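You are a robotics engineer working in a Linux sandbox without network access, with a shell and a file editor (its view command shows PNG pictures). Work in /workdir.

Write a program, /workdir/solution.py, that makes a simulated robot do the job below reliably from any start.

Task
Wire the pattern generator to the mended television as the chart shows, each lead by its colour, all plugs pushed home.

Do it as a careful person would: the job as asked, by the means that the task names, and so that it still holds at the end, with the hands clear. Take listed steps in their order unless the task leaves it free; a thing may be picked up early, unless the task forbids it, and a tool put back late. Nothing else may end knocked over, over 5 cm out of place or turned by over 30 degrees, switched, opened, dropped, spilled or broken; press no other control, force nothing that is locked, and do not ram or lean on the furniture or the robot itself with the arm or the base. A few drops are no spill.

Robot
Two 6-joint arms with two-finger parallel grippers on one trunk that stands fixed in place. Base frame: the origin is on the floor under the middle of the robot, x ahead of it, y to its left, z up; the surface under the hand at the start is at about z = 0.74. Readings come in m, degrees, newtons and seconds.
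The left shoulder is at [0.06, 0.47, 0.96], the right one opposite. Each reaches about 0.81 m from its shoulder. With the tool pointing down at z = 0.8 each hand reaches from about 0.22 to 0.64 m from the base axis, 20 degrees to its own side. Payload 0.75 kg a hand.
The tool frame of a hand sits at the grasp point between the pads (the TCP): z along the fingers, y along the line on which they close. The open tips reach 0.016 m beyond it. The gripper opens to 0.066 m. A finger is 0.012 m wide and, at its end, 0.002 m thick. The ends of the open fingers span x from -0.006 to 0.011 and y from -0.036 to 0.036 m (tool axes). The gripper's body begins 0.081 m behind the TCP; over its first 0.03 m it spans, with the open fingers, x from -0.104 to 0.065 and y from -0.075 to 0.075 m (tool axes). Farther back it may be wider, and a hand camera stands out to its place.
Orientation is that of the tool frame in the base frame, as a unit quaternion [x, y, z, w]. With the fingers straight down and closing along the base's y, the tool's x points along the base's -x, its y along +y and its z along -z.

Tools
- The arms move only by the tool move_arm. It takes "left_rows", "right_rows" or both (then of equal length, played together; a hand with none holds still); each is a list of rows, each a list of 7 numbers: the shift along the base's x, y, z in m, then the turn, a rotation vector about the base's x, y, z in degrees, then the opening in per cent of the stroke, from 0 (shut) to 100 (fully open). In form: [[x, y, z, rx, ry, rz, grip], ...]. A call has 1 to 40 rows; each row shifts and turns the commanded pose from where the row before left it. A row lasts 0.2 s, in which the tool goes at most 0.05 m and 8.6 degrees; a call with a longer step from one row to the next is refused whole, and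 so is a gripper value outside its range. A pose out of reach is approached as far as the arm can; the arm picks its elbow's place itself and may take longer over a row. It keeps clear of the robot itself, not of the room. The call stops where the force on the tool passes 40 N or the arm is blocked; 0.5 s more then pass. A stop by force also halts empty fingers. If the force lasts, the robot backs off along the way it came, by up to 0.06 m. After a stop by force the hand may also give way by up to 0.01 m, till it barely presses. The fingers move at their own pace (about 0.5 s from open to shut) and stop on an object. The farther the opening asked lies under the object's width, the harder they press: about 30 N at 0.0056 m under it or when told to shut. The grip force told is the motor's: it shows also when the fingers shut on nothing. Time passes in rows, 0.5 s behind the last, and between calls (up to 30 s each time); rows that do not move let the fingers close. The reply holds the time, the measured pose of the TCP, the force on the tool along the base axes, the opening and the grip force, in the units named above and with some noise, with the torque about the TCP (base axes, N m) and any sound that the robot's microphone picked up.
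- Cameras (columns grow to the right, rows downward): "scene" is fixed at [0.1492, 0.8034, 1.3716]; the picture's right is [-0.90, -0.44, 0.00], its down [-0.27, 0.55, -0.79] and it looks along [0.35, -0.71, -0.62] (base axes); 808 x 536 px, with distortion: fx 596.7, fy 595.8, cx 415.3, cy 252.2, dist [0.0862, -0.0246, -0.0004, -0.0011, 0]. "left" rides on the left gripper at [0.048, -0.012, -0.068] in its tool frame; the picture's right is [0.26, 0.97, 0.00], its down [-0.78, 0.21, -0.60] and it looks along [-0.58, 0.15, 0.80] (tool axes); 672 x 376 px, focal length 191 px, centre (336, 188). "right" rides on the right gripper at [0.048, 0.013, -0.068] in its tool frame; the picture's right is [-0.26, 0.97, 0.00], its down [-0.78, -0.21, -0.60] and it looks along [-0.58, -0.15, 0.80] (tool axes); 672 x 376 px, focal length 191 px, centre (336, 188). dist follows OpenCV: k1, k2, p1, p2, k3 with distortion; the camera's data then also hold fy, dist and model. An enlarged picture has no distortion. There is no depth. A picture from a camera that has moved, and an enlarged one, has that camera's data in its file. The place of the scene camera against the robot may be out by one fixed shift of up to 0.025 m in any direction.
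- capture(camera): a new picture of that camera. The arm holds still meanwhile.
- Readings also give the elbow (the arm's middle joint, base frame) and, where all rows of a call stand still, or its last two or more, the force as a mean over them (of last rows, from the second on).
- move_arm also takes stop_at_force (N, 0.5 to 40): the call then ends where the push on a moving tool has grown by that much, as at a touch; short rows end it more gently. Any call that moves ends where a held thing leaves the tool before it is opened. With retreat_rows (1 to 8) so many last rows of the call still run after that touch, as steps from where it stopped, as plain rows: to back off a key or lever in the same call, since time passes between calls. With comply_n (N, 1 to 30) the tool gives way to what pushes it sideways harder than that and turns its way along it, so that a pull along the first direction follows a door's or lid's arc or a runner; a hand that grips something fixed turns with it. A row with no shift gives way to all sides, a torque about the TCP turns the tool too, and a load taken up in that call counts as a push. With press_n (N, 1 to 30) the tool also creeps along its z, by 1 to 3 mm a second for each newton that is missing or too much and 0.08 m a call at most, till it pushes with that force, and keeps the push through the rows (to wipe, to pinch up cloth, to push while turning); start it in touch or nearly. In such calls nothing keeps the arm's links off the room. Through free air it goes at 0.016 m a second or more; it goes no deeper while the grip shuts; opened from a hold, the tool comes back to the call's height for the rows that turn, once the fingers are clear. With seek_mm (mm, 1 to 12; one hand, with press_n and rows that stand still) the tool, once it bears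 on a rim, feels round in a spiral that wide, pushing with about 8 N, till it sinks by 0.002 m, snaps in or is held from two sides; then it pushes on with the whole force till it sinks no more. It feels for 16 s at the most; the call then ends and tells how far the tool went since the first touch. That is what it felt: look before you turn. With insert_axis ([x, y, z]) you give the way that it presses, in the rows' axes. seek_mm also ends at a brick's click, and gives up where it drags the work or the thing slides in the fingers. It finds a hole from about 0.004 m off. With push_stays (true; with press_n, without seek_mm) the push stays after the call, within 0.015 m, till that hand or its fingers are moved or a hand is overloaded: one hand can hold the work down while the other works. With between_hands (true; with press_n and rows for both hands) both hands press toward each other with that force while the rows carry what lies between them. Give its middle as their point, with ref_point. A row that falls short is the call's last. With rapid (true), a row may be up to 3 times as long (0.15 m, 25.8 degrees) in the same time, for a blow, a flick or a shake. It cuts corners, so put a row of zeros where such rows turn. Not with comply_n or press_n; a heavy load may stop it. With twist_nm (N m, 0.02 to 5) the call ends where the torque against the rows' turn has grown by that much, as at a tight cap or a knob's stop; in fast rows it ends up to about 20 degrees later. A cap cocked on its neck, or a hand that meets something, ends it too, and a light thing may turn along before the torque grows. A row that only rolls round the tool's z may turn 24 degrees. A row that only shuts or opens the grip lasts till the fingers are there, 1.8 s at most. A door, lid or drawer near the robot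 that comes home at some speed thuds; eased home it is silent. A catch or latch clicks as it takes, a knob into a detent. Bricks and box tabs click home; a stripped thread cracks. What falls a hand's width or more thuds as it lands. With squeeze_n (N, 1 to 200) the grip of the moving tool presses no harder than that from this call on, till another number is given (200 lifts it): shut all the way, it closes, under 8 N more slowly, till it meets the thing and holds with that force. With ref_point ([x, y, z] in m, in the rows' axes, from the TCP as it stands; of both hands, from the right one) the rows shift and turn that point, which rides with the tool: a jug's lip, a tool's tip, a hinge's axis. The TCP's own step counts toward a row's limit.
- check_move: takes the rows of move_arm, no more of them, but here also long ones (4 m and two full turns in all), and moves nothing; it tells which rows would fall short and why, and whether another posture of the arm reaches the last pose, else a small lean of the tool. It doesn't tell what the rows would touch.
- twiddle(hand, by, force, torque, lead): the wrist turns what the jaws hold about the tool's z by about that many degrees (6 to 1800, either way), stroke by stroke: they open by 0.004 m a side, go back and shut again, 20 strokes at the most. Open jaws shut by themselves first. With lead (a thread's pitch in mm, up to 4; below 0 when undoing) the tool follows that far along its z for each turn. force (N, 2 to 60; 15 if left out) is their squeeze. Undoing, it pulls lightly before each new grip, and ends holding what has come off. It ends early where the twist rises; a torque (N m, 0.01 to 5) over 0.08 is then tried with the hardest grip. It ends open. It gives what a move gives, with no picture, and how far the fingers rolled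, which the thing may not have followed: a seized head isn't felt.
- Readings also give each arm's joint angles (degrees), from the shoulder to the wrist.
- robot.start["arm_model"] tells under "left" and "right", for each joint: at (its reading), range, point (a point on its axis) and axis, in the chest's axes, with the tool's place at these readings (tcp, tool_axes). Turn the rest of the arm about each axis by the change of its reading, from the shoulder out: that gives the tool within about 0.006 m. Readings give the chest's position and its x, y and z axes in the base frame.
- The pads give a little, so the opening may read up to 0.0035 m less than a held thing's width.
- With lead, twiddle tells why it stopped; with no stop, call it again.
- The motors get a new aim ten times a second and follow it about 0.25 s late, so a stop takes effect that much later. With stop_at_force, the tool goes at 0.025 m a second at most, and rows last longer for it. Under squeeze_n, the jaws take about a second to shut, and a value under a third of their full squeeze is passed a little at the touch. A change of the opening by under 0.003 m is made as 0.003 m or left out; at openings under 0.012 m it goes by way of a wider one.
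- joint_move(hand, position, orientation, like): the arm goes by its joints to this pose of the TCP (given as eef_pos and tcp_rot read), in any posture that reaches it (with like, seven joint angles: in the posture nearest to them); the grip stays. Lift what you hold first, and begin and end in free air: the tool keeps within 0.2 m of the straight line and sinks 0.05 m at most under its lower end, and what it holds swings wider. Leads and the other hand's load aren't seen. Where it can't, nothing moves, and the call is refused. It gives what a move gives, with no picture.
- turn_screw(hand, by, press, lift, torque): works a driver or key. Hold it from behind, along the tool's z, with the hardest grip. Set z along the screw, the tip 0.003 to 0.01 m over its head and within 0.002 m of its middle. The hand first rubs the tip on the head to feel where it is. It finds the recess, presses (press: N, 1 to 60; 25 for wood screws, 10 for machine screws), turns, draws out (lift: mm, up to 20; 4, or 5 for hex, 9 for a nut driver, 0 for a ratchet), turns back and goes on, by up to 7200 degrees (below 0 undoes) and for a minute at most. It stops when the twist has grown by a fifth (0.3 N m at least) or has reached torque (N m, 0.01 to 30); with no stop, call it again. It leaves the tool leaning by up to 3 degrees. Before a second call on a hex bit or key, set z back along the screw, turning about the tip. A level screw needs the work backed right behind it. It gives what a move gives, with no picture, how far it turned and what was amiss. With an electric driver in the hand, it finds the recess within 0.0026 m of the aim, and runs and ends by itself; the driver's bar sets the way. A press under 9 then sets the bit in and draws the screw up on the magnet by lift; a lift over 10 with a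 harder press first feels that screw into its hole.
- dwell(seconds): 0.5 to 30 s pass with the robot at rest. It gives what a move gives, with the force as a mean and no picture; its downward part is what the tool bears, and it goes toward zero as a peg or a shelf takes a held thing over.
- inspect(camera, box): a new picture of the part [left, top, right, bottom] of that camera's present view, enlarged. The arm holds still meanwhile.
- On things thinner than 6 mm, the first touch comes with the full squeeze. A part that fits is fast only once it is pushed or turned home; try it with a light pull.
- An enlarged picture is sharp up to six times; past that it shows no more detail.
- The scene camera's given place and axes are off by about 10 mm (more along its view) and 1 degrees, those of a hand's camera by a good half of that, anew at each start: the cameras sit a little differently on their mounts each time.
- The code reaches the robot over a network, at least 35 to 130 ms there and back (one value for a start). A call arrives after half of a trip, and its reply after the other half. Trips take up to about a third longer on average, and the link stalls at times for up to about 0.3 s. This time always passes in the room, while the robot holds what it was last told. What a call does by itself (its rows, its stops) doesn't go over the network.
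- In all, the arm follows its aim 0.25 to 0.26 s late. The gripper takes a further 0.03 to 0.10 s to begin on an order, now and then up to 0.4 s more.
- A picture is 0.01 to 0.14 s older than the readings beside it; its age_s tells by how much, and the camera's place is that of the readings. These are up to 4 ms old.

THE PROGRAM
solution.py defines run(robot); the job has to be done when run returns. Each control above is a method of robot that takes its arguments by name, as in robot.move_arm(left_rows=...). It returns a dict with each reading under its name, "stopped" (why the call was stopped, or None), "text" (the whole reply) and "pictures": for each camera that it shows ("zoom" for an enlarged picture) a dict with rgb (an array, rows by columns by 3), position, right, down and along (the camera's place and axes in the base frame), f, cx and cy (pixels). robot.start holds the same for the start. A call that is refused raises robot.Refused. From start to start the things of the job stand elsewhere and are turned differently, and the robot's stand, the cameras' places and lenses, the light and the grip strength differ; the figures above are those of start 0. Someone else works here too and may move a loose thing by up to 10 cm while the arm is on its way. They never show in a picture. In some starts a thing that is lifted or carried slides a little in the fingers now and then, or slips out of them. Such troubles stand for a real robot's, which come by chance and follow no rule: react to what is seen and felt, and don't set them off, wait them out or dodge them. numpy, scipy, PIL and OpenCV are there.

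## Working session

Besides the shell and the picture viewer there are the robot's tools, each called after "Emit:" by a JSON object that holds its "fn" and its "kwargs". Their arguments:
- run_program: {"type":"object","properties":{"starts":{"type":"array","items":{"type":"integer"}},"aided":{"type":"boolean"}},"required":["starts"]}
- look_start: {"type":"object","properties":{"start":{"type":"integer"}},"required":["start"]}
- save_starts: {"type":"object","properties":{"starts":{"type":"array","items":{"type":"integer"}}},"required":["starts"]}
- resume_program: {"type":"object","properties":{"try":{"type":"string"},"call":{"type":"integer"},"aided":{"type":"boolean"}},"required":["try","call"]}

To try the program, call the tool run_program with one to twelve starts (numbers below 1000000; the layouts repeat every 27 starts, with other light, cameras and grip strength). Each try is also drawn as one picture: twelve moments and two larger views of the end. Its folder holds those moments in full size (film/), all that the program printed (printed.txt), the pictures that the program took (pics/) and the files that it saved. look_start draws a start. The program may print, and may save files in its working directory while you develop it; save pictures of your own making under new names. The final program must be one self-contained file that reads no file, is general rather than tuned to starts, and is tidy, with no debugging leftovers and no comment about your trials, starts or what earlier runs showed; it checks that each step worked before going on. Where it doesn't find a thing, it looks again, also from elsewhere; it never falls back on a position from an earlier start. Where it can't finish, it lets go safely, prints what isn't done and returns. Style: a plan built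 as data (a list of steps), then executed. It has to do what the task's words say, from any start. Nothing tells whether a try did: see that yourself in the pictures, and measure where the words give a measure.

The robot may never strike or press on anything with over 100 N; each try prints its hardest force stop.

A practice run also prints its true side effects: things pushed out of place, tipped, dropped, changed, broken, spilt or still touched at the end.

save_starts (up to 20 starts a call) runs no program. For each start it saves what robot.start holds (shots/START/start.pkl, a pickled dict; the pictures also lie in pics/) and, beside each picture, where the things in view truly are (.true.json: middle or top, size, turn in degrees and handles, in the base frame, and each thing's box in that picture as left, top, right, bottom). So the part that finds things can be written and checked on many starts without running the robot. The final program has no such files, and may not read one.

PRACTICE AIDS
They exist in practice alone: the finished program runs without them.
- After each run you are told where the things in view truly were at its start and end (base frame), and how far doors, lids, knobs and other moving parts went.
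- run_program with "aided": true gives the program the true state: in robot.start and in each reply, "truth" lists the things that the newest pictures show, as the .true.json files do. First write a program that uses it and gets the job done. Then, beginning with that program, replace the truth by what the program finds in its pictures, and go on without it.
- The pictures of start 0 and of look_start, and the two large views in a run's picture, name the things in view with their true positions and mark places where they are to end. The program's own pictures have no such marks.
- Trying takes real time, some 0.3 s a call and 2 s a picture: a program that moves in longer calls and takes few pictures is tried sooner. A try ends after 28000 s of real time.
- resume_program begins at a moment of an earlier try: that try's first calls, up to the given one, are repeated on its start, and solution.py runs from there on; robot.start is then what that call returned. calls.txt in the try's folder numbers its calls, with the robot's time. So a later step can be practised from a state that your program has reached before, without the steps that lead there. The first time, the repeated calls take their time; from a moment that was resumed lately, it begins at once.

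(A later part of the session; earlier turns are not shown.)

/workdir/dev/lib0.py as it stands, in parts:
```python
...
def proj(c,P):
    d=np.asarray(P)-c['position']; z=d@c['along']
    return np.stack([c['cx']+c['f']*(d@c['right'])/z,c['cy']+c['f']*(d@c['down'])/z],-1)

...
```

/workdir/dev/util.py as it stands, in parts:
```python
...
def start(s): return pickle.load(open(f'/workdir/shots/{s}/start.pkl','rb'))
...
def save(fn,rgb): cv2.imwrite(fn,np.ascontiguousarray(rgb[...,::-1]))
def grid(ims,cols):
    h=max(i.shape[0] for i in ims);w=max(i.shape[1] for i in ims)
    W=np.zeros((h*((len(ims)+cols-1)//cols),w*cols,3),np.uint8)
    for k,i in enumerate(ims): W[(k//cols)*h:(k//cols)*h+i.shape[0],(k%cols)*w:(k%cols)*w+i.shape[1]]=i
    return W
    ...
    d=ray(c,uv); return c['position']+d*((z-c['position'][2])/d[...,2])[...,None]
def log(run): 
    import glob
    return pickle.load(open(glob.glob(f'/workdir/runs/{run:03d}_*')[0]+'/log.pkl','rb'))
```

Emit:
{"fn": "run_program", "kwargs": {"starts": [0,9], "aided": true}}

```text
start 0: the program ran to its end; ended at 40 s after 79 calls; force stops 0; side effects: none; picture: runs/005_start0/film.png
truly, at the start (base frame, m): yellow lead middle [0.325, 0.134, 0.743]; yellow plug middle [0.267, 0.413, 0.746], turned 5.0 degrees; yellow plug middle [0.372, -0.147, 0.746], turned 5.0 degrees; white lead middle [0.32, -0.074, 0.743]; white plug middle [0.279, 0.21, 0.746], turned -172.0 degrees; white plug middle [0.368, -0.359, 0.746], turned 7.0 degrees; red lead middle [0.414, 0.034, 0.742]; red plug middle [0.418, 0.325, 0.746], turned -179.0 degrees; red plug middle [0.413, -0.257, 0.746], turned -179.0 degrees; black lead middle [0.32, 0.067, 0.742]; black plug middle [0.336, 0.354, 0.747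], turned -2.0 degrees; black plug middle [0.309, -0.219, 0.747], turned 0.0 degrees; pattern generator middle [0.581, 0.176, 0.788], turned -70.0 degrees; mended television middle [0.627, -0.111, 0.862], turned -91.0 degrees; wiring chart middle [0.747, 0.238, 0.88], turned -92.0 degrees
truly, at the end (base frame, m): yellow lead middle [0.325, 0.134, 0.743]; yellow plug middle [0.267, 0.413, 0.746], turned 5.0 degrees; yellow plug middle [0.372, -0.147, 0.746], turned 5.0 degrees; white lead middle [0.32, -0.074, 0.743]; white plug middle [0.279, 0.21, 0.746], turned -172.0 degrees; white plug middle [0.368, -0.359, 0.746], turned 7.0 degrees; red lead middle [0.414, 0.034, 0.742]; red plug middle [0.418, 0.325, 0.746], turned -179.0 degrees; black lead middle [0.32, 0.067, 0.742]; black plug middle [0.336, 0.354, 0.747], turned -2.0 degrees; mended television middle [0.627, -0.111, 0.862], turned -91.0 degrees; pattern generator middle [0.581, 0.176, 0.788], turned -70.0 degrees
truly, parts that move: brown flat box lid flap turns from 90 (shut) to 0 (open) degrees: 0 at the start, 0 to 0 on the way, 0 at the end
8 0.8331] err mm [-1.8  3.4 -6.9] rot [1.6 2.  0.7] F [4.4, -7.8, -4.8] w 0.0201 0.0 None
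34 a right t 19.9 p [ 0.4073 -0.1803  0.8356] err mm [-2.5 -3.1 -4.4] rot [-2.2  1.3 -1.2] F [5.3, 6.0, -5.5] w 0.0201 0.0 None
39 a left t 22.0 p [0.4278 0.1141 0.8489] err mm [-0.6  4.3 -1.1] rot [0.8 1.5 0.3] F [-3.7, 9.0, 2.7] w 0.0201 0.1 None
39 a right t 22.0 p [ 0.4001 -0.1013  0.8524] err mm [-1.1 -4.2  2.4] rot [-0.9  1.3 -0.7] F [-3.0, -7.1, 2.4] w 0.0201 0.1 None
44 a left t 24.1 p [0.4521 0.1562 0.8004] err mm [-3.7  4.5 -9.6] rot [1.6 2.  0.3] F [5.8, -7.1, -4.3] w 0.0201 0.1 None
44 a right t 24.1 p [ 0.4387 -0.1342  0.8023] err mm [-2.  -6.4 -7.7] rot [-2.4  1.9 -1.1] F [6.1, 7.2, -4.7] w 0.0201 0.0 None
49 up left t 26.5 p [0.3611 0.2519 0.8965] err mm [ 1.1  1.9 -3.5] rot [1.  1.7 0.5] F [4.9, -5.2, -4.4] w 0.0399 0.0 None
49 up right t 26.5 p [ 0.3602 -0.249   0.8999] err mm [ 0.2  1.  -0.1] rot [-1.6  1.6 -0.6] F [4.7, 4.8, -4.3] w 0.0399 0.1 None
50 pl left t 29.9 p [0.3336 0.3226 0.8016] err mm [-2.4  3.6  4.6] rot [-0.6  1.1 -0.2] F [-5.2, 4.2, 2.2] w 0.0531 0.0 None
50 pl right t 29.9 p [ 0.3083 -0.187   0.802 ] err mm [-0.7 -3.   5. ] rot [ 0.3  1.2 -0.2] F [-3.8, -6.6, 1.3] w 0.0531 0.2 None
55 pl left t 31.6 p [0.3342 0.3575 0.8072] err mm [-1.8  3.5  0.2] rot [0.2 1.5 0.4] F [5.2, -4.4, -4.6] w 0.0531 0.0 None
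55 pl right t 31.6 p [ 0.3069 -0.2235  0.8053] err mm [-2.1 -4.5 -1.7] rot [-0.7  2.  -0.3] F [4.9, 5.9, -4.1] w 0.0531 0.1 None
60 pl left t 33.5 p [0.3333 0.2876 0.8001] err mm [-2.7  3.6  3.1] rot [-0.6  1.3  0.5] F [-4.9, 4.6, 1.9] w 0.0531 0.0 None
60 pl right t 33.5 p [ 0.3079 -0.153   0.8017] err mm [-1.1 -4.   4.7] rot [ 0.2  1.4 -0.7] F [-4.3, -7.6, 0.6] w 0.0531 0.1 None
65 pl left t 35.5 p [0.266  0.3795 0.7985] err mm [-1.   1.5  2.5] rot [-0.1  1.7  0.3] F [4.5, -4.7, -4.1] w 0.0531 0.1 None
65 pl right t 35.5 p [ 0.3706 -0.115   0.7983] err mm [-1.4 -3.   2.3] rot [ 0.2  1.5 -0.7] F [-6.6, -10.1, 2.0] w 0.0531 0.0 None
70 pl left t 37.5 p [0.2666 0.4149 0.8103] err mm [-0.4  1.9  4.3] rot [-0.   1.1 -0. ] F [4.9, -3.2, -3.7] w 0.0531 0.0 None
70 pl right t 37.5 p [ 0.37   -0.1529  0.7986] err mm [-2.  -5.9 -7.4] rot [-1.3  2.2 -0.8] F [7.3, 8.9, -3.4] w 0.0531 0.1 None
75 pl left t 39.2 p [0.265  0.347  0.8004] err mm [-2.   4.   4.4] rot [-0.6  0.9  0.6] F [-3.5, 3.8, 1.4] w 0.0531 0.0 None
75 pl right t 39.2 p [ 0.3708 -0.0802  0.7977] err mm [-1.2 -3.2  1.7] rot [ 0.2  1.7 -0.6] F [-8.0, -12.3, 2.1] w 0.0531 0.0 None

start 9: the program ran to its end; ended at 36 s after 79 calls; force stops 0; side effects: none; picture: runs/005_start9/film.png
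truly, at the start (base frame, m): yellow lead middle [0.411, -0.009, 0.742]; yellow plug middle [0.428, 0.282, 0.746], turned -4.0 degrees; yellow plug middle [0.397, -0.299, 0.746], turned -6.0 degrees; white lead middle [0.302, 0.057, 0.742]; white plug middle [0.286, 0.348, 0.746], turned 3.0 degrees; white plug middle [0.32, -0.233, 0.746], turned 1.0 degrees; red lead middle [0.465, -0.01, 0.742]; red plug middle [0.487, 0.28, 0.746], turned 178.0 degrees; red plug middle [0.445, -0.3, 0.746], turned 177.0 degrees; black lead middle [0.353, -0.034, 0.742]; black plug middle [0.348, 0.255, 0.747], turned 0.0 degrees; black plug middle [0.36, -0.323, 0.747], turned 1.0 degrees; mended television middle [0.671, -0.234, 0.862], turned -99.0 degrees; pattern generator middle [0.603, 0.07, 0.788], turned -82.0 degrees
truly, at the end (base frame, m): yellow lead middle [0.411, -0.009, 0.742]; yellow plug middle [0.428, 0.282, 0.746], turned -4.0 degrees; yellow plug middle [0.397, -0.299, 0.746], turned -6.0 degrees; white lead middle [0.302, 0.057, 0.742]; white plug middle [0.286, 0.348, 0.746], turned 3.0 degrees; white plug middle [0.32, -0.233, 0.746], turned 1.0 degrees; red lead middle [0.465, -0.01, 0.742]; red plug middle [0.487, 0.28, 0.746], turned 178.0 degrees; red plug middle [0.445, -0.3, 0.746], turned 177.0 degrees; black lead middle [0.353, -0.034, 0.742]; black plug middle [0.348, 0.255, 0.747], turned 0.0 degrees; black plug middle [0.36, -0.323, 0.747], turned 1.0 degrees; pattern generator middle [0.603, 0.07, 0.788], turned -82.0 degrees; mended television middle [0.671, -0.234, 0.862], turned -99.0 degrees; wiring chart middle [0.791, 0.101, 0.88], turned -87.0 degrees
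43 0.1226 0.8317] err mm [-4.5  5.  -8.3] rot [2.  1.5 1. ] F [4.3, -6.7, -3.9] w 0.0201 0.0 None
34 a right t 18.5 p [ 0.4435 -0.2706  0.8362] err mm [-3.2 -1.3 -3.8] rot [-1.2  1.7 -1. ] F [6.2, 5.4, -4.2] w 0.0201 0.1 None
39 a left t 20.5 p [0.4356 0.04   0.8487] err mm [-4.4  3.  -1.3] rot [1.2 1.5 0.6] F [-4.3, 11.0, 1.8] w 0.0201 0.0 None
39 a right t 20.5 p [ 0.4459 -0.1935  0.8497] err mm [-3.4 -4.7 -0.3] rot [-1.   1.7 -0.5] F [-4.1, -6.7, 2.8] w 0.0201 0.1 None
44 a left t 22.3 p [0.4715 0.079  0.7971] err mm [ -3.9   6.7 -12.9] rot [2.5 1.9 0.7] F [7.1, -10.1, -4.4] w 0.0201 0.1 None
44 a right t 22.3 p [ 0.4769 -0.2308  0.8035] err mm [-7.3 -6.1 -6.5] rot [-1.8  2.3 -0.9] F [-2.7, -2.2, -1.5] w 0.0201 0.0 None
49 up left t 24.8 p [0.3594 0.2479 0.8997] err mm [-0.6 -2.1 -0.3] rot [1.3 1.8 0.3] F [4.8, -5.3, -2.7] w 0.0399 0.1 None
49 up right t 24.8 p [ 0.3613 -0.2528  0.8973] err mm [ 1.3 -2.8 -2.7] rot [-1.5  1.6 -0.7] F [5.1, 5.0, -2.6] w 0.0399 0.0 None
50 pl left t 28.2 p [0.3448 0.2224 0.8001] err mm [-3.2  2.4  3.1] rot [0.1 1.4 0. ] F [-4.3, 5.7, 1.9] w 0.0528 0.0 None
50 pl right t 28.2 p [ 0.3558 -0.2905  0.7996] err mm [-4.2 -2.5  2.6] rot [0.2 1.1 0.3] F [-5.5, -5.7, 2.2] w 0.0528 0.0 None
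55 pl left t 29.8 p [0.346  0.2569 0.8046] err mm [-2.   1.9 -2.4] rot [0.9 1.8 0.4] F [5.8, -6.0, -3.0] w 0.0528 0.1 None
55 pl right t 29.8 p [ 0.3565 -0.3243  0.8047] err mm [-3.5 -1.3 -2.3] rot [-0.1  1.6 -0.1] F [6.8, 3.8, -3.4] w 0.0528 0.0 None
60 pl left t 31.3 p [0.3451 0.1876 0.7988] err mm [-2.9  2.6  1.8] rot [-0.1  1.4  0.2] F [-4.9, 6.4, 1.8] w 0.0528 0.1 None
60 pl right t 31.3 p [ 0.3548 -0.2576  0.7978] err mm [-5.2 -4.6  0.8] rot [ 0.2  1.2 -0.5] F [-5.1, -5.5, 2.5] w 0.0528 0.1 None
65 pl left t 33.1 p [0.4252 0.2514 0.7984] err mm [-2.8  4.4  2.4] rot [0.3 1.7 0.7] F [-6.1, 3.8, 2.9] w 0.0528 0.1 None
65 pl right t 33.1 p [ 0.391  -0.2683  0.7973] err mm [-6.  -4.3  1.3] rot [ 0.2  1.2 -0.6] F [-6.7, -4.8, 0.8] w 0.0528 0.0 None
70 pl left t 34.6 p [0.4252 0.2857 0.801 ] err mm [-2.8  3.7 -5. ] rot [0.7 2.3 0.5] F [8.8, -4.0, -3.7] w 0.0528 0.2 None
70 pl right t 34.6 p [ 0.3931 -0.301   0.8022] err mm [-3.9 -2.  -3.8] rot [-0.2  2.2 -0.4] F [7.7, 6.0, -4.2] w 0.0528 0.1 None
75 pl left t 36.2 p [0.4253 0.2149 0.7971] err mm [-2.7  2.9  1.1] rot [-0.3  1.7  0. ] F [-6.7, 6.6, 1.7] w 0.0528 0.1 None
75 pl right t 36.2 p [ 0.3933 -0.2335  0.796 ] err mm [-3.7 -4.5  0. ] rot [ 0.3  1.4 -0.1] F [-5.9, -6.7, 1.5] w 0.0528 0.1 None
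```

```bash
cd /workdir/dev; python3 - <<'E'
s=open('util.py').read()
s=s[:s.index('def log(run)')]+'''def log(run,st=None):
    import glob
    return pickle.load(open(glob.glob(f'/workdir/runs/{run:03d}_start{"*" if st is None else st}')[0]+'/log.pkl','rb'))
def pics(L,tag,name='inspect',cam=None):
    return [(k['camera'],list(r['pictures'].values())[0],r) for n,t,k,r in L if n==name and t==tag and (cam is None or k['camera']==cam)]
def gam(im,g=.6): return np.clip((im/255.)**g*255,0,255).astype(np.uint8)
'''
open('util.py','w').write(s)
E
python3 - <<'E'
from util import *
A=log(5,0);Bb=log(5,9)
save('/tmp/a.png',grid([gam(p['rgb']) for L in(A,Bb) for _,p,_ in pics(L,'hand')[::2]],2))
save('/tmp/b.png',grid([p['rgb'] for L in(A,Bb) for _,p,_ in [pics(L,'fing')[i] for i in(0,1,4,5)]],2))
E
```

```text
(no output)
```

View /tmp/a.png

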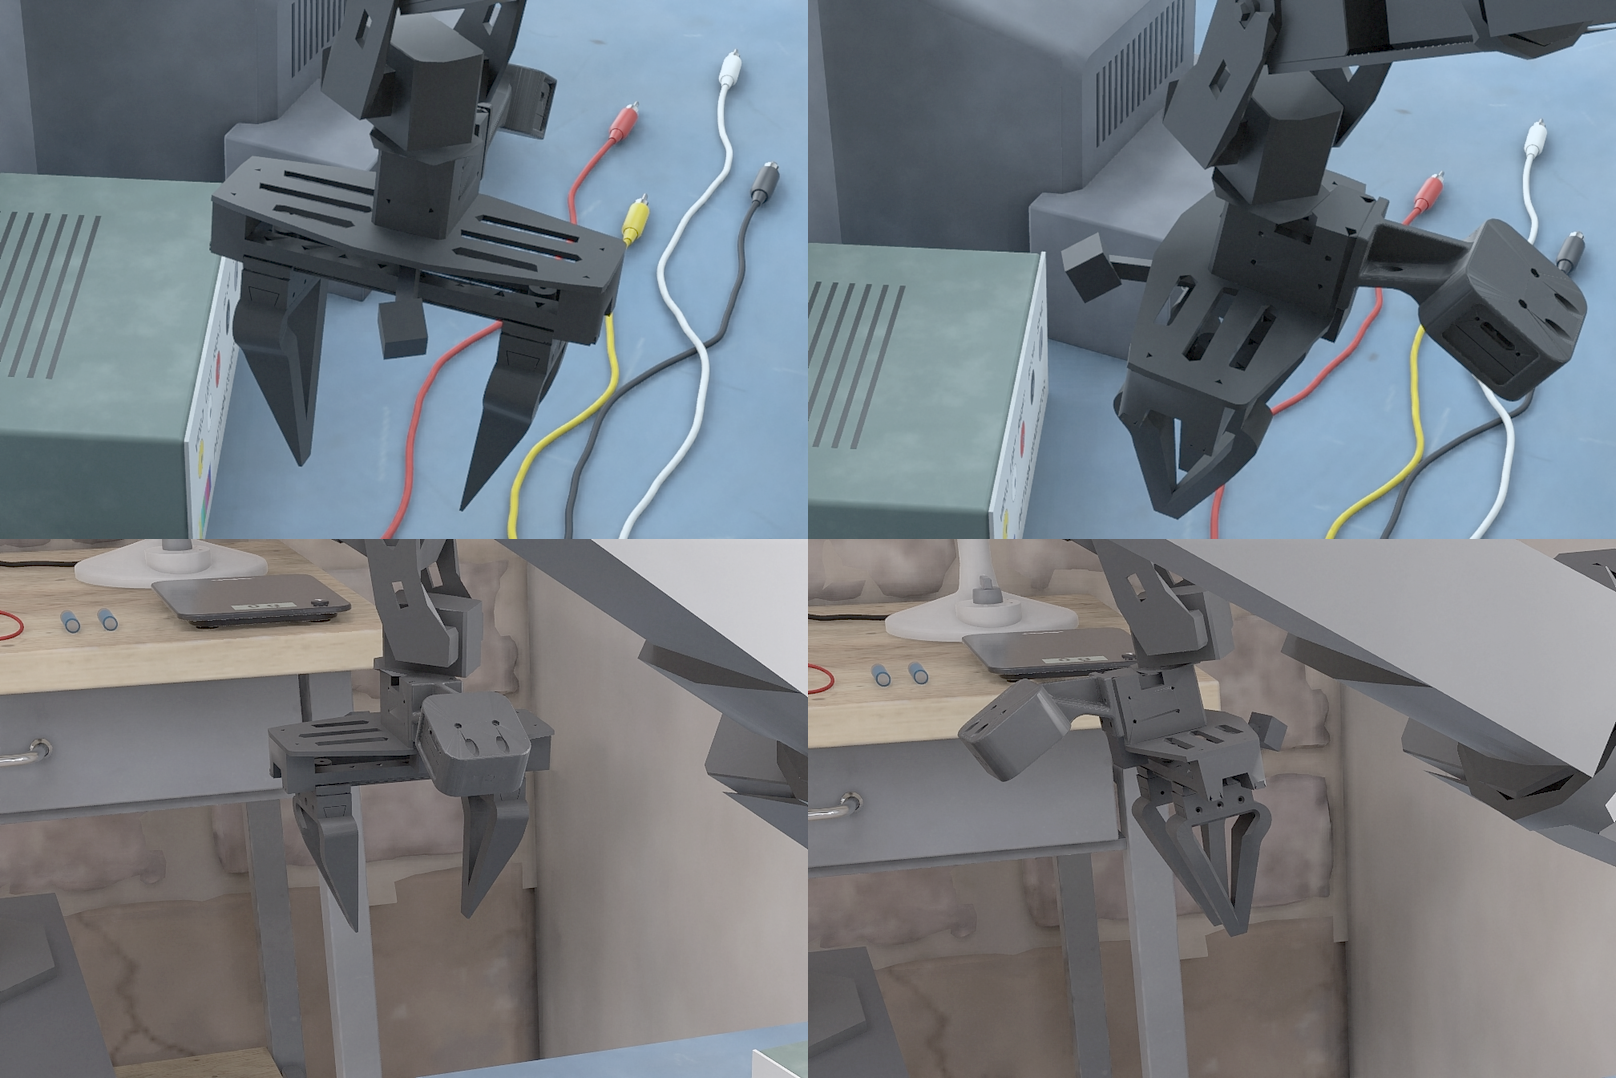

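View /tmp/b.png

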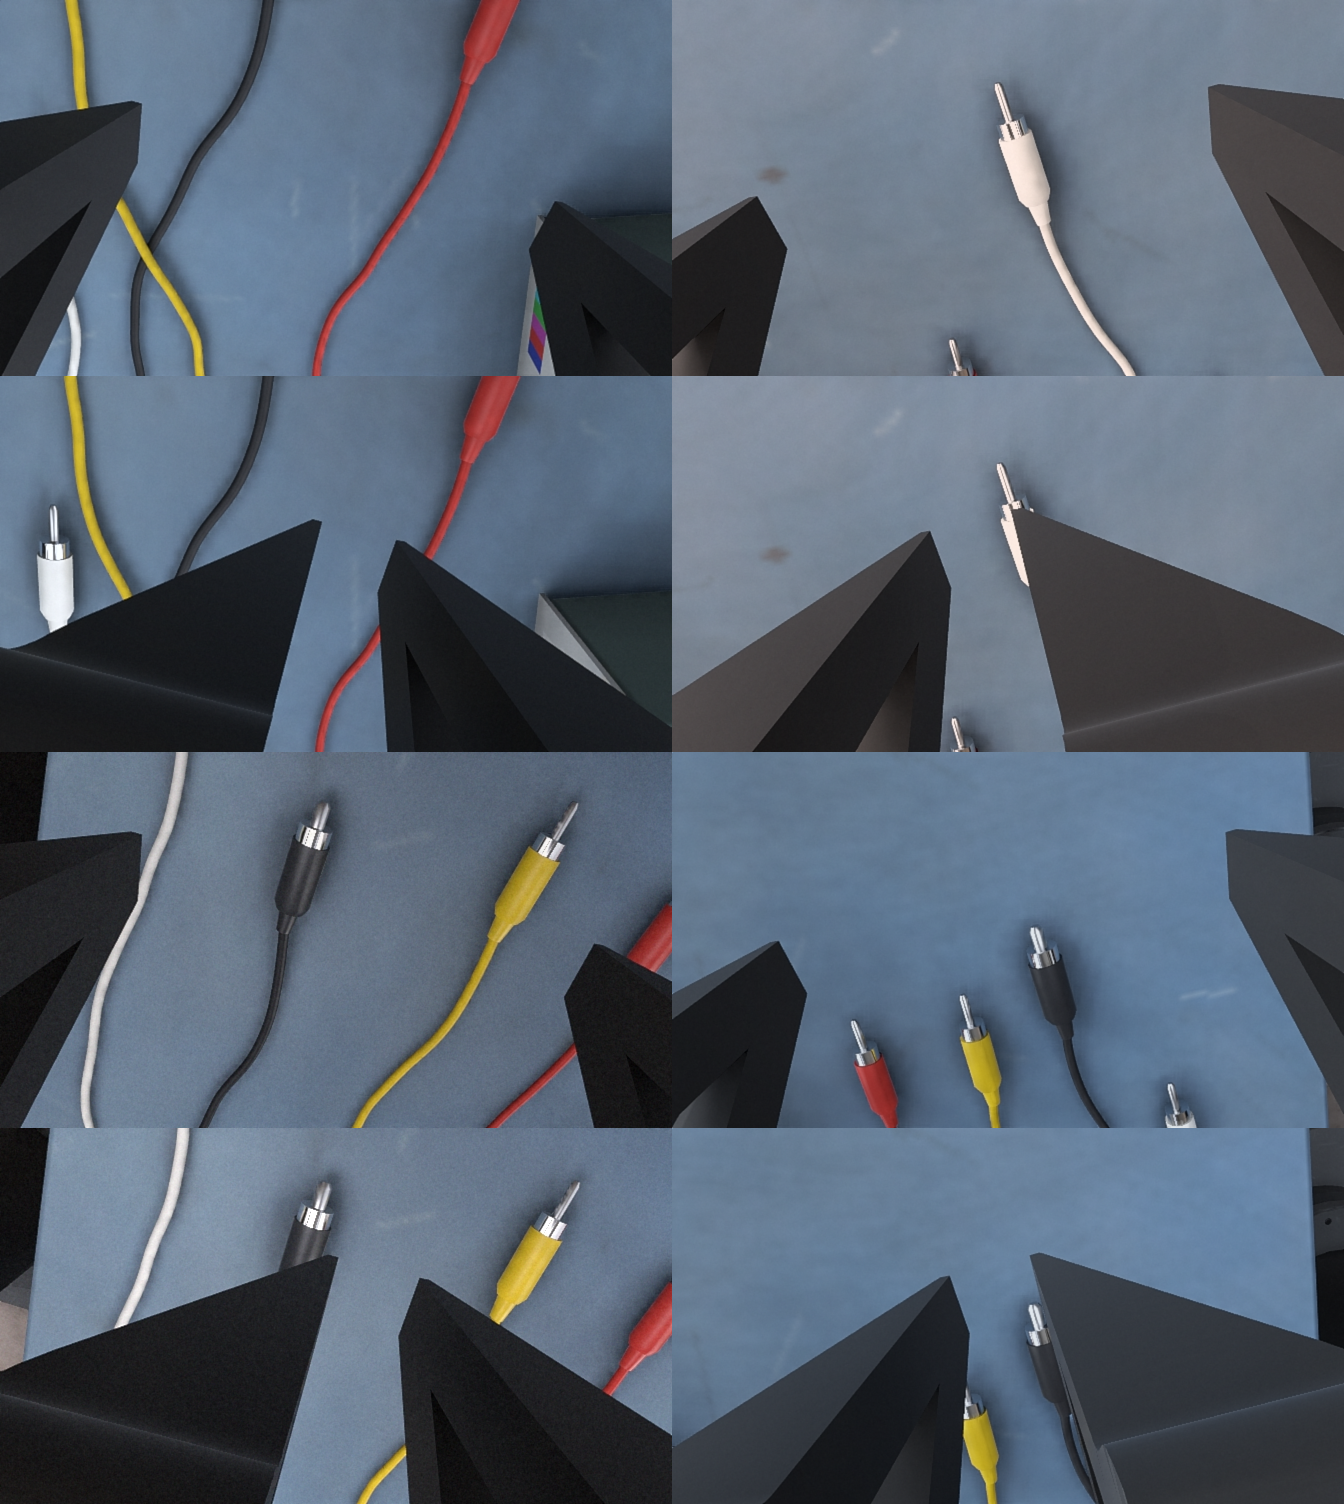

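```bash
cd /workdir/dev; cat > v_core.py <<'E'
# ---------------------------------------------------------------- geometry

def rot(axis, degrees):
    return Rotation.from_euler(axis, degrees, degrees=True).as_matrix()


def turn(rotvec):
    return Rotation.from_rotvec(rotvec).as_matrix()


def rotvec(matrix):
    return Rotation.from_matrix(matrix).as_rotvec()


def unit(v):
    return v / np.maximum(np.linalg.norm(v, axis=-1, keepdims=True), 1e-12)


def frame(axes=None, origin=(0, 0, 0)):
    T = np.eye(4)
    T[:3, :3] = np.eye(3) if axes is None else axes
    T[:3, 3] = origin
    return T


def inv(T):
    return frame(T[:3, :3].T, -T[:3, :3].T @ T[:3, 3])


def apply(T, points):
    return np.asarray(points, float) @ T[:3, :3].T + T[:3, 3]


def nudge(T, change):
    """T shifted (m) and turned (rad) in its own axes."""
    return T @ frame(turn(change[3:]), change[:3])


def change_of(T0, T):
    D = inv(T0) @ T
    return np.r_[D[:3, 3], rotvec(D[:3, :3])]


# ---------------------------------------------------------------- pictures

class View:
    """One picture. Points are given in the camera's axes: right, down, along."""

    def __init__(self, picture):
        self.rgb = np.ascontiguousarray(picture["rgb"][..., :3])
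        self.f = float(picture["f"])
        self.centre = np.array([picture["cx"], picture["cy"]], float) - 0.5
        self.size = np.array(self.rgb.shape[1::-1])
        self.image = self.rgb.astype(np.float32)
        self.tone = np.sqrt(self.image + 4)
        self._slopes = {}

    def project(self, points):
        return self.centre + self.f * points[..., :2] / np.maximum(points[..., 2:], 1e-3)

    def rays(self, pixels):
        flat = (np.asarray(pixels, float) - self.centre) / self.f
        return np.concatenate([flat, np.ones(flat.shape[:-1] + (1,))], -1)

    def inside(self, pixels, margin=2):
        return np.all((pixels >= margin) & (pixels < self.size - 1 - margin), -1)

    @staticmethod
    def sample(image, pixels):
        flat = np.asarray(pixels, np.float32).reshape(-1, 2)
        padded = np.zeros((-(-max(len(flat), 1) // 512) * 512, 2), np.float32)
        padded[:len(flat)] = flat
        got = cv2.remap(image, padded.reshape(-1, 512, 2), None, cv2.INTER_LINEAR,
                        borderMode=cv2.BORDER_REPLICATE)
        return got.reshape((-1,) + image.shape[2:])[:len(flat)].reshape(
            pixels.shape[:-1] + image.shape[2:])

    def edge_strength(self, pixels, normals, blur, half=0.25):
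        """0 to 1: how clearly an edge with these normals runs through these pixels."""
        if blur not in self._slopes:
            smooth = cv2.GaussianBlur(self.tone, (0, 0), blur)
            gx = cv2.Sobel(smooth, -1, 1, 0) * (blur / 8)
            gy = cv2.Sobel(smooth, -1, 0, 1) * (blur / 8)
            self._slopes[blur] = np.dstack([(gx * gx - gy * gy).sum(2), 2 * (gx * gy).sum(2),
                                            (gx * gx + gy * gy).sum(2)])
        g = self.sample(self._slopes[blur], pixels)
        nx, ny = normals[..., 0], normals[..., 1]
        across = np.maximum(g[..., 0] * (nx * nx - ny * ny) + g[..., 1] * 2 * nx * ny, 0)
        size = np.sqrt(g[..., 2])
        return (across / (g[..., 2] + 1e-6)) ** 2 * size / (size + half) * self.inside(pixels)

    def find_edges(self, pixels, normals, reach):
        """Offset along each normal to the clearest edge near by, and that edge's strength."""
        steps = np.arange(-int(reach) - 2, int(reach) + 3, 0.5)
        line = pixels[:, None] + normals[:, None] * steps[:, None]
        side = normals[:, None, ::-1] * [1, -1]
        profile = sum(self.sample(self.image, line + side * k) for k in (-1, 0, 1)) / 3
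        slope = np.linalg.norm(profile[:, 4:] - profile[:, :-4], axis=-1)
        level = np.sqrt((profile[:, 4:] + profile[:, :-4]).mean(-1) / 2 + 10)
        steps = steps[2:-2]
        peak = (slope[:, 1:-1] >= slope[:, :-2]) & (slope[:, 1:-1] > slope[:, 2:])
        strength = slope / level
        liking = strength / (strength + 2) * np.exp(-0.5 * (steps / (0.7 * reach)) ** 2)
        best = (liking[:, 1:-1] * peak).argmax(1) + 1
        rows = np.arange(len(pixels))
        a, b, c = (slope[rows, best + k] for k in (-1, 0, 1))
        fine = np.clip(0.5 * (a - c) / np.minimum(a - 2 * b + c, -1e-6), -1, 1)
        return steps[best] + 0.5 * fine, strength[rows, best] * peak[rows, best - 1]


def outline_in(view, points, tangents):
    """Pixels and picture normals of an outline given by points and tangents."""
    pixels = view.project(points)
    along = unit(view.project(points + 1e-4 * tangents) - pixels)
    return pixels, along[..., ::-1] * [1, -1]


def fit_outline(views, outline, start, prior, reaches, visible=None):
    """Fit the parameters of outline(x) -> (points, tangents) to the edges in the views.

    prior(x) gives residuals in standard deviations. Returns the parameters and, for each
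    view and outline point, 1 where an edge was met, 0 where not and nan where it is hidden.
    """
    x = np.array(start, float)
    for reach in reaches:
        points, tangents = outline(x)
        free = points[:, 2] > 0.01
        if visible is not None:
            free &= visible(points)
        found = []
        for view in views:
            pixels, normals = outline_in(view, points, tangents)
            offset, strength = view.find_edges(pixels, normals, reach)
            seen = free & view.inside(pixels)
            weight = seen * (strength > 0.45) * strength / (strength + 1)
            found.append((pixels + normals * offset[:, None], normals, weight, seen))

        def misses(x):
            points = outline(x)[0]
            return np.concatenate([((view.project(points) - target) * normals).sum(1)
                                   for view, (target, normals, _, _) in zip(views, found)])

        weights = np.concatenate([f[2] for f in found])
        scale = max(0.5, reach / 4)
        steps = 1e-5 * np.eye(len(x))
        miss, pull = misses(x), prior(x)
        J = np.stack([(misses(x + s) - miss) / 1e-5 for s in steps], 1)
        P = np.stack([(prior(x + s) - pull) / 1e-5 for s in steps], 1)
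        move = np.zeros(len(x))
        for _ in range(8):
            w = weights / (1 + ((miss + J @ move) / scale) ** 2) / (2 * scale) ** 2
            move = -np.linalg.solve((J.T * w) @ J + P.T @ P, (J.T * w) @ miss + P.T @ pull)
        x = x + move
    met = (np.abs(misses(x)) < 1.2) & (weights > 0)
    seen = np.concatenate([f[3] for f in found])
    return x, np.where(seen, met, np.nan).reshape(len(views), -1)


def share(met):
    """Share of the visible outline points that met an edge."""
    return np.nansum(met) / max(np.isfinite(met).sum(), 1)


def segment(a, b, count):
    a, b = np.array(a, float), np.array(b, float)
    share_along = (np.arange(count)[:, None] + 0.5) / count
    return a + (b - a) * share_along, np.tile(unit(b - a), (count, 1))


def joined(parts):
    return tuple(np.concatenate(column) for column in zip(*parts))
E
cat > head.py <<'E'
import numpy as np, cv2
from scipy.spatial.transform import Rotation
E
cat > ld.py <<'E'
from util import *
import os
def load(*names):
    g={}
    for n in ('head',)+names:
        exec(compile(open(f'/workdir/dev/{n}.py').read(),n+'.py','exec'),g)
    return g
E
cat > fit_fing.py <<'E'
from ld import *
globals().update(load('v_core'))
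from scipy.optimize import least_squares
def nominal(h):
    s=1 if h=='left' else -1
    al=unit(np.array([-.5767,.1533*s,.8024]));r=np.array([.2567*s,.9665,0]);r=unit(r-al*(r@al))
    return frame(np.stack([r,np.cross(al,r),al],1),[.0475,-.0125*s,-.0675])
A=log(5,0);B=log(5,9)
picks={(0,'left'):[(141,104),(138,161),(555,201),(529,250)],(0,'right'):[(757-672,196),(787-672,249),(1209-672,86),(1212-672,154)],
(9,'left'):[(141,833-752),(139,899-752),(594,944-752),(564,997-752)],(9,'right'):[(779-672,941-752),(807-672,993-752),(1226-672,832-752),(1229-672,898-752)]}
for (s,h),p in picks.items():
    v=View(pics(A if s==0 else B,'fing',cam=h)[0][1]); C=nominal(h)
    d=v.rays(p)@C[:3,:3].T
    def res(x):
        P=np.array([[x[3],-.033,.016],[-x[3],-.033,.016],[x[3],.033,.016],[-x[3],.033,.016]])
        C2=C.copy();C2[:3,3]+=x[:3]
        return (v.project(apply(inv(C2),P))-p).ravel()
    r=least_squares(res,[0,0,0,.004]);print(s,h,r.x*1e3,r.fun.round(1))
E
python3 fit_fing.py
```

```text
0 left [ 0.6302 -2.763  -5.3771  4.8946] [ 1.2 -1.  -1.  -0.  -0.1  1.3 -0.2 -0.2]
0 right [-4.7077  3.0611  1.5199  5.0685] [-0.4  0.3  0.7  1.  -1.3  0.   1.1 -1.2]
9 left [-5.721  -3.946   1.3901  4.9308] [ 1.9  0.1 -2.  -0.3  0.4  0.2 -0.4 -0.1]
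9 right [-4.2264  0.3213 -0.266   4.9814] [-0.3  0.3  0.6  0.8 -0.7 -0.1  0.5 -1. ]
```

```bash
cd /workdir/dev; cat > fit_fing2.py <<'E'
exec(open('fit_fing.py').read().split('A=log')[0])
A=log(5,0);B=log(5,9)
init={(0,'left'):[0.63,-2.76,-5.4],(0,'right'):[-4.7,3.06,1.5],(9,'left'):[-5.7,-3.9,1.4],(9,'right'):[-4.2,.3,-.27]}
def fingers(sh,w):
    a,sr,sf,sy,t=sh; parts=[]
    for s in(-1,1):
        y=s*w/2
        parts+=[segment((a*.9,y,.016),(-a*.9,y,.016),12),segment((-a,y,.016),(-a-sr*.05,y,-.034),40),segment((a,y+s*t,.016),(a+sf*.035,y+s*(t+sy*.035),-.019),30)]
    return joined(parts)
ims=[]
for (s,h),d in init.items():
    L=A if s==0 else B
    vs=[View(pics(L,'fing',cam=h)[0][1]),View(pics(L,'fing','capture',cam=h)[0][1])]; C=nominal(h)
    def outline(x):
        T=inv(frame(None,x[:3])@C@frame(turn(x[3:6]))); P,t=fingers(x[6:]*[1,10,10,10,1],.066)
        return apply(T,P),t@T[:3,:3].T
    x0=np.r_[np.array(d)/1e3,0,0,0,.005,.03,.03,.035,.0012]
    pr=lambda x:(x-x0)/np.array([.01,.01,.01,.01,.01,.01,.001,.02,.02,.02,.001])
    x,met=fit_outline(vs,outline,x0,pr,[20,20,10,5,3,2,2])
    print(s,h,x[:3]*1e3,np.degrees(x[3:6]),x[6:]*[1e3,10,10,10,1e3],share(met))
    im=vs[1].rgb.copy()
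    for u,m in zip(vs[1].project(outline(x)[0]),met[1]): cv2.circle(im,tuple(int(round(k)) for k in u),1,(0,255,0) if m==1 else (255,0,0),-1)
    ims.append(im[100:,100:600])
save('/tmp/a.png',grid(ims,2))
E
python3 fit_fing2.py
```

```text
0 left [ 1.0629  0.9886 -6.2877] [ 0.3819 -1.8705 -0.1462] [5.1857 0.1523 0.272  0.2316 0.7735] 0.9894366197183099
0 right [-4.2656 -1.0141  0.4137] [0.4739 2.2411 0.3809] [5.1436 0.1712 0.2599 0.2395 0.8703] 1.0
9 left [-5.6241 -1.6595  0.7975] [ 0.2769 -1.1918 -0.1662] [5.0996 0.2114 0.2217 0.3746 0.2349] 0.8909774436090225
9 right [-4.0845 -2.4817 -0.8408] [0.3594 1.5171 0.2175] [5.1105 0.1594 0.2676 0.2483 1.1198] 0.988929889298893
```

View /tmp/a.png

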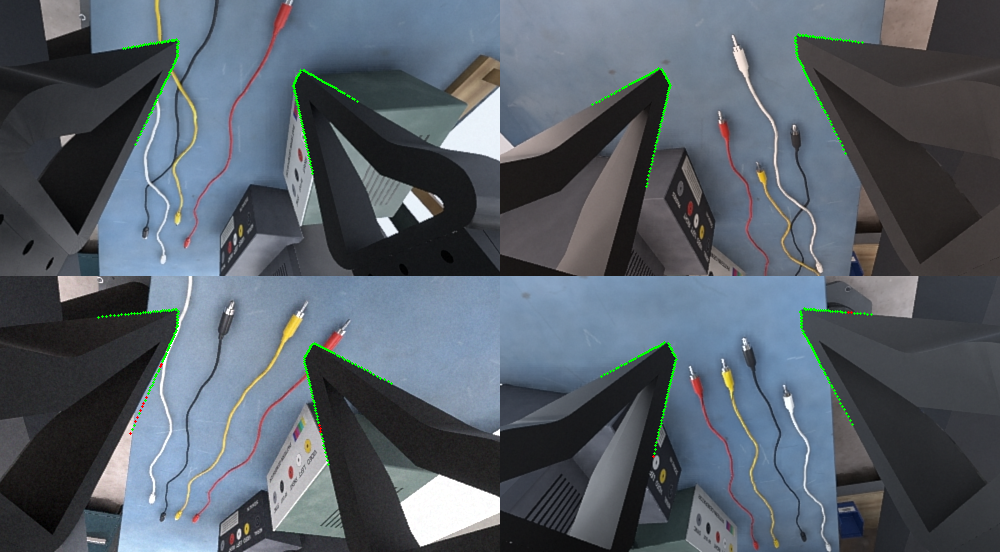

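```bash
cd /workdir/dev; cat > fit_fing3.py <<'E'
exec(open('fit_fing.py').read().split('A=log')[0])
A=log(5,0);B=log(5,9)
def fingers(sh,w,near=0):
    a,sr,sf,sy,t,lean,dw,dx,dz=sh; parts=[]
    for s in(-1,1):
        y=s*(w+dw)/2; o=np.array([s*dx,y,.016+s*dz])
        if s!=near: parts+=[segment(o+(a*.9,0,0),o+(-a*.9,0,0),12),segment(o+(-a,0,0),o+(-a-sr*.05,s*lean*.05,-.05),40)]
        elif w<.02: parts+=[segment(o+(a,0,0),o+(a+sf*.035,s*lean*.035,-.035),30)]
        parts+=[segment(o+(a,s*t,0),o+(a+sf*.035,s*(t+sy*.035),-.035),30)]
    return joined(parts)
sh=np.array([.0051,.16,.265,.24,.0009,0,0,0,0]); shs=np.array([.001,.1,.1,.1,.001,.1,.001,.003,.001])
sets=[]
for L in(A,B):
    for h in('left','right'):
        z=pics(L,'fing',cam=h);c=pics(L,'fing','capture',cam=h)
        sets.append((h,[(View(p[1]),w) for i,w in enumerate((.066,.033,.0119)) for p in(z[i],c[i])]))
for s in range(27):
    st=start(s)
    for h in('left','right'): sets.append((h,[(View(st['pictures'][h]),.066)]))
def model(h,x,sh,w):
    T=inv(frame(None,x[:3])@nominal(h)@frame(turn(x[3:6]))); P,t=fingers(sh,w,0 if w>.06 else (-1 if h=='left' else 1))
    return apply(T,P),t@T[:3,:3].T
X=[]
for h,vs in sets:
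    v=[v for v,w in vs if v.f<200][0]
    P,t=model(h,np.zeros(6),sh,.066)
    g=np.arange(-.018,.0181,.0015); G=np.stack(np.meshgrid(g,g,g),-1).reshape(-1,3)
    px,n=outline_in(v,P[::2][None]-(G@nominal(h)[:3,:3])[:,None],t[::2])
    sc=v.edge_strength(px,n,2).mean(1); x=np.r_[G[sc.argmax()],0,0,0]
    x,met=fit_outline([v],lambda x:model(h,x,sh,.066),x,lambda x:x/[.01,.01,.01,.01,.01,.01],[6,4,3,2])
    X.append(x)
X=np.array(X)
for it,reach in enumerate((8,5,3,2,2)):
    obs=[]
    for i,(h,vs) in enumerate(sets):
        for v,w in vs:
            px,n=outline_in(v,*model(h,X[i],sh,w)); o,st=v.find_edges(px,n,reach if v.f>200 else max(2,reach//2))
            obs.append((i,h,v,w,px+n*o[:,None],n,v.inside(px)*st/(st+1)*(st>.45)))
    def res(z):
        s=z[:9]*shs;Xx=z[9:].reshape(-1,6)*.01
        r=[((v.project(model(h,Xx[i],s,w)[0])-tg)*n).sum(1)*wt for i,h,v,w,tg,n,wt in obs]
        return np.concatenate(r+[(Xx/[.005,.005,.005,.01,.01,.01]).ravel()*.6])
    import scipy.sparse as sp
    rows=[];
    S=sp.lil_matrix((len(res(np.r_[sh/shs,X.ravel()*100])),9+X.size));k=0
    for o in obs: m=len(o[4]);S[k:k+m,:9]=1;S[k:k+m,9+6*o[0]:15+6*o[0]]=1;k+=m
    for j in range(X.size): S[k+j,9+j]=1
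    r=least_squares(res,np.r_[sh/shs,X.ravel()*100],jac_sparsity=S,loss='soft_l1',f_scale=.4,max_nfev=15)
    sh=r.x[:9]*shs;X=r.x[9:].reshape(-1,6)*.01
    print(sh*[1e3,1,1,1,1e3,1,1e3,1e3,1e3],np.median(abs(r.fun)))
Y=X*[1e3,1e3,1e3,57.3,57.3,57.3]
print(Y[:4]);print('left',Y[4::2].mean(0),Y[4::2].std(0));print('right',Y[5::2].mean(0),Y[5::2].std(0)); print(abs(Y).max(0)); print(Y[[4,5,22,23]])
E
time python3 fit_fing3.py
```

```text
[ 4.9944  0.2736  0.2328  0.3501  1.3478  0.0553  0.2727  0.0939 -0.147 ] 0.10043423043544236
[ 4.9565  0.3125  0.2134  0.4098  1.7048  0.0763  0.1747  0.0648 -0.0921] 0.0960802020566009
[ 4.9275  0.3435  0.205   0.4344  1.8807  0.0922  0.0948  0.0609 -0.0911] 0.08988977746949228
[ 4.9256  0.353   0.2035  0.4362  1.9156  0.0967  0.0823  0.0494 -0.0724] 0.08933798088529254
[ 4.9214  0.3598  0.2028  0.4362  1.9471  0.1001  0.0576  0.0322 -0.0459] 0.08924516654433656
[[ 1.0085 -3.0181 -5.4688 -0.1298  0.0694  0.4478]
 [-4.261   2.6999  1.2621 -0.104   0.3462 -0.2442]
 [-5.162  -1.9998  0.7174  0.2171 -1.0881  0.1186]
 [-5.2399  1.4539 -0.7203  0.5132 -0.6592 -0.3522]]
left [-5.4582  0.786   1.6509 -0.146   0.1429  0.0853] [4.6554 3.3141 7.2779 0.3548 0.5357 0.339 ]
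right [-4.1513 -1.6032  1.5568 -0.0413  0.1767 -0.237 ] [4.3207 4.7128 7.1112 0.4223 0.6513 0.5095]
[14.9117 12.7343 17.1805  0.9305  1.388   1.449 ]
[[ 0.9152 -3.6676 -5.0774 -0.2678  0.4238  0.3531]
 [-6.0932 -2.1554  8.1603 -0.035   1.388  -1.1799]
 [-5.1913 -2.4278  1.0879  0.0731 -0.8309  0.1404]
 [-5.2263  1.4698 -0.2892  0.4414 -0.6281 -0.339 ]]
real	0m33.052s
user	0m40.754s
sys	0m1.321s
```

```bash
cd /workdir/dev; cat > fit_pan0.py <<'E'
from ld import *
globals().update(load('v_core'))
from scipy.optimize import least_squares
L=log(4)
ims=[]
# panel frame: x into the panel, y to the left, z up; origin middle of foot
for z,pts,W in((L[8][3],[(93.3,-66),(626,172),(437,295),(85,172)],.22),(L[10][3],[(121,75),(648,-21),(600,175),(240,220)],.20)):
    c=z['pictures']['zoom'];v=View(c)
    C=frame(np.stack([c['right'],c['down'],c['along']],1),c['position'])
    P0=frame(rot('z',20),[.51,.15,.74]) if W==.22 else frame(None,[.49,-.11,.74])
    T0=inv(C)@P0
    def res(x):
        H=x[6];return (v.project(apply(nudge(T0,x[:6]),[[0,W/2,H],[0,-W/2,H],[0,-W/2,0],[0,W/2,0]]))-pts).ravel()
    r=least_squares(res,[0,0,0,0,0,0,.09]);print(r.x,r.fun.round(1));T=nudge(T0,r.x[:6])
    y,zz=np.meshgrid(.12-np.arange(1200)/5000,.105-np.arange(560)/5000)
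    im=v.sample(v.rgb,v.project(apply(T,np.stack([0*y,y,zz],-1)))).copy()
    for k in range(0,1200,50): cv2.line(im,(k,548),(k,560),(255,0,0));cv2.putText(im,str(120-k//5),(k-10,545),0,.35,(255,0,0))
    for k in range(25,560,50): cv2.line(im,(0,k),(10,k),(255,0,0));cv2.putText(im,str(105-k//5),(12,k+3),0,.35,(255,0,0))
    ims.append(im)
save('/tmp/a.png',grid(ims,1))
E
python3 fit_pan0.py
```

```text
[ 0.0171  0.0085 -0.0057  0.0616 -0.0336 -0.0104  0.0968] [-0.2 -0.3 -0.2  0.2  0.3 -0.3  0.4  0.4]
[ 0.0079 -0.0321  0.0284 -0.0071 -0.0122 -0.0983  0.0812] [ 0.   0.   0.  -0.  -0.1  0.1 -0.  -0. ]
```

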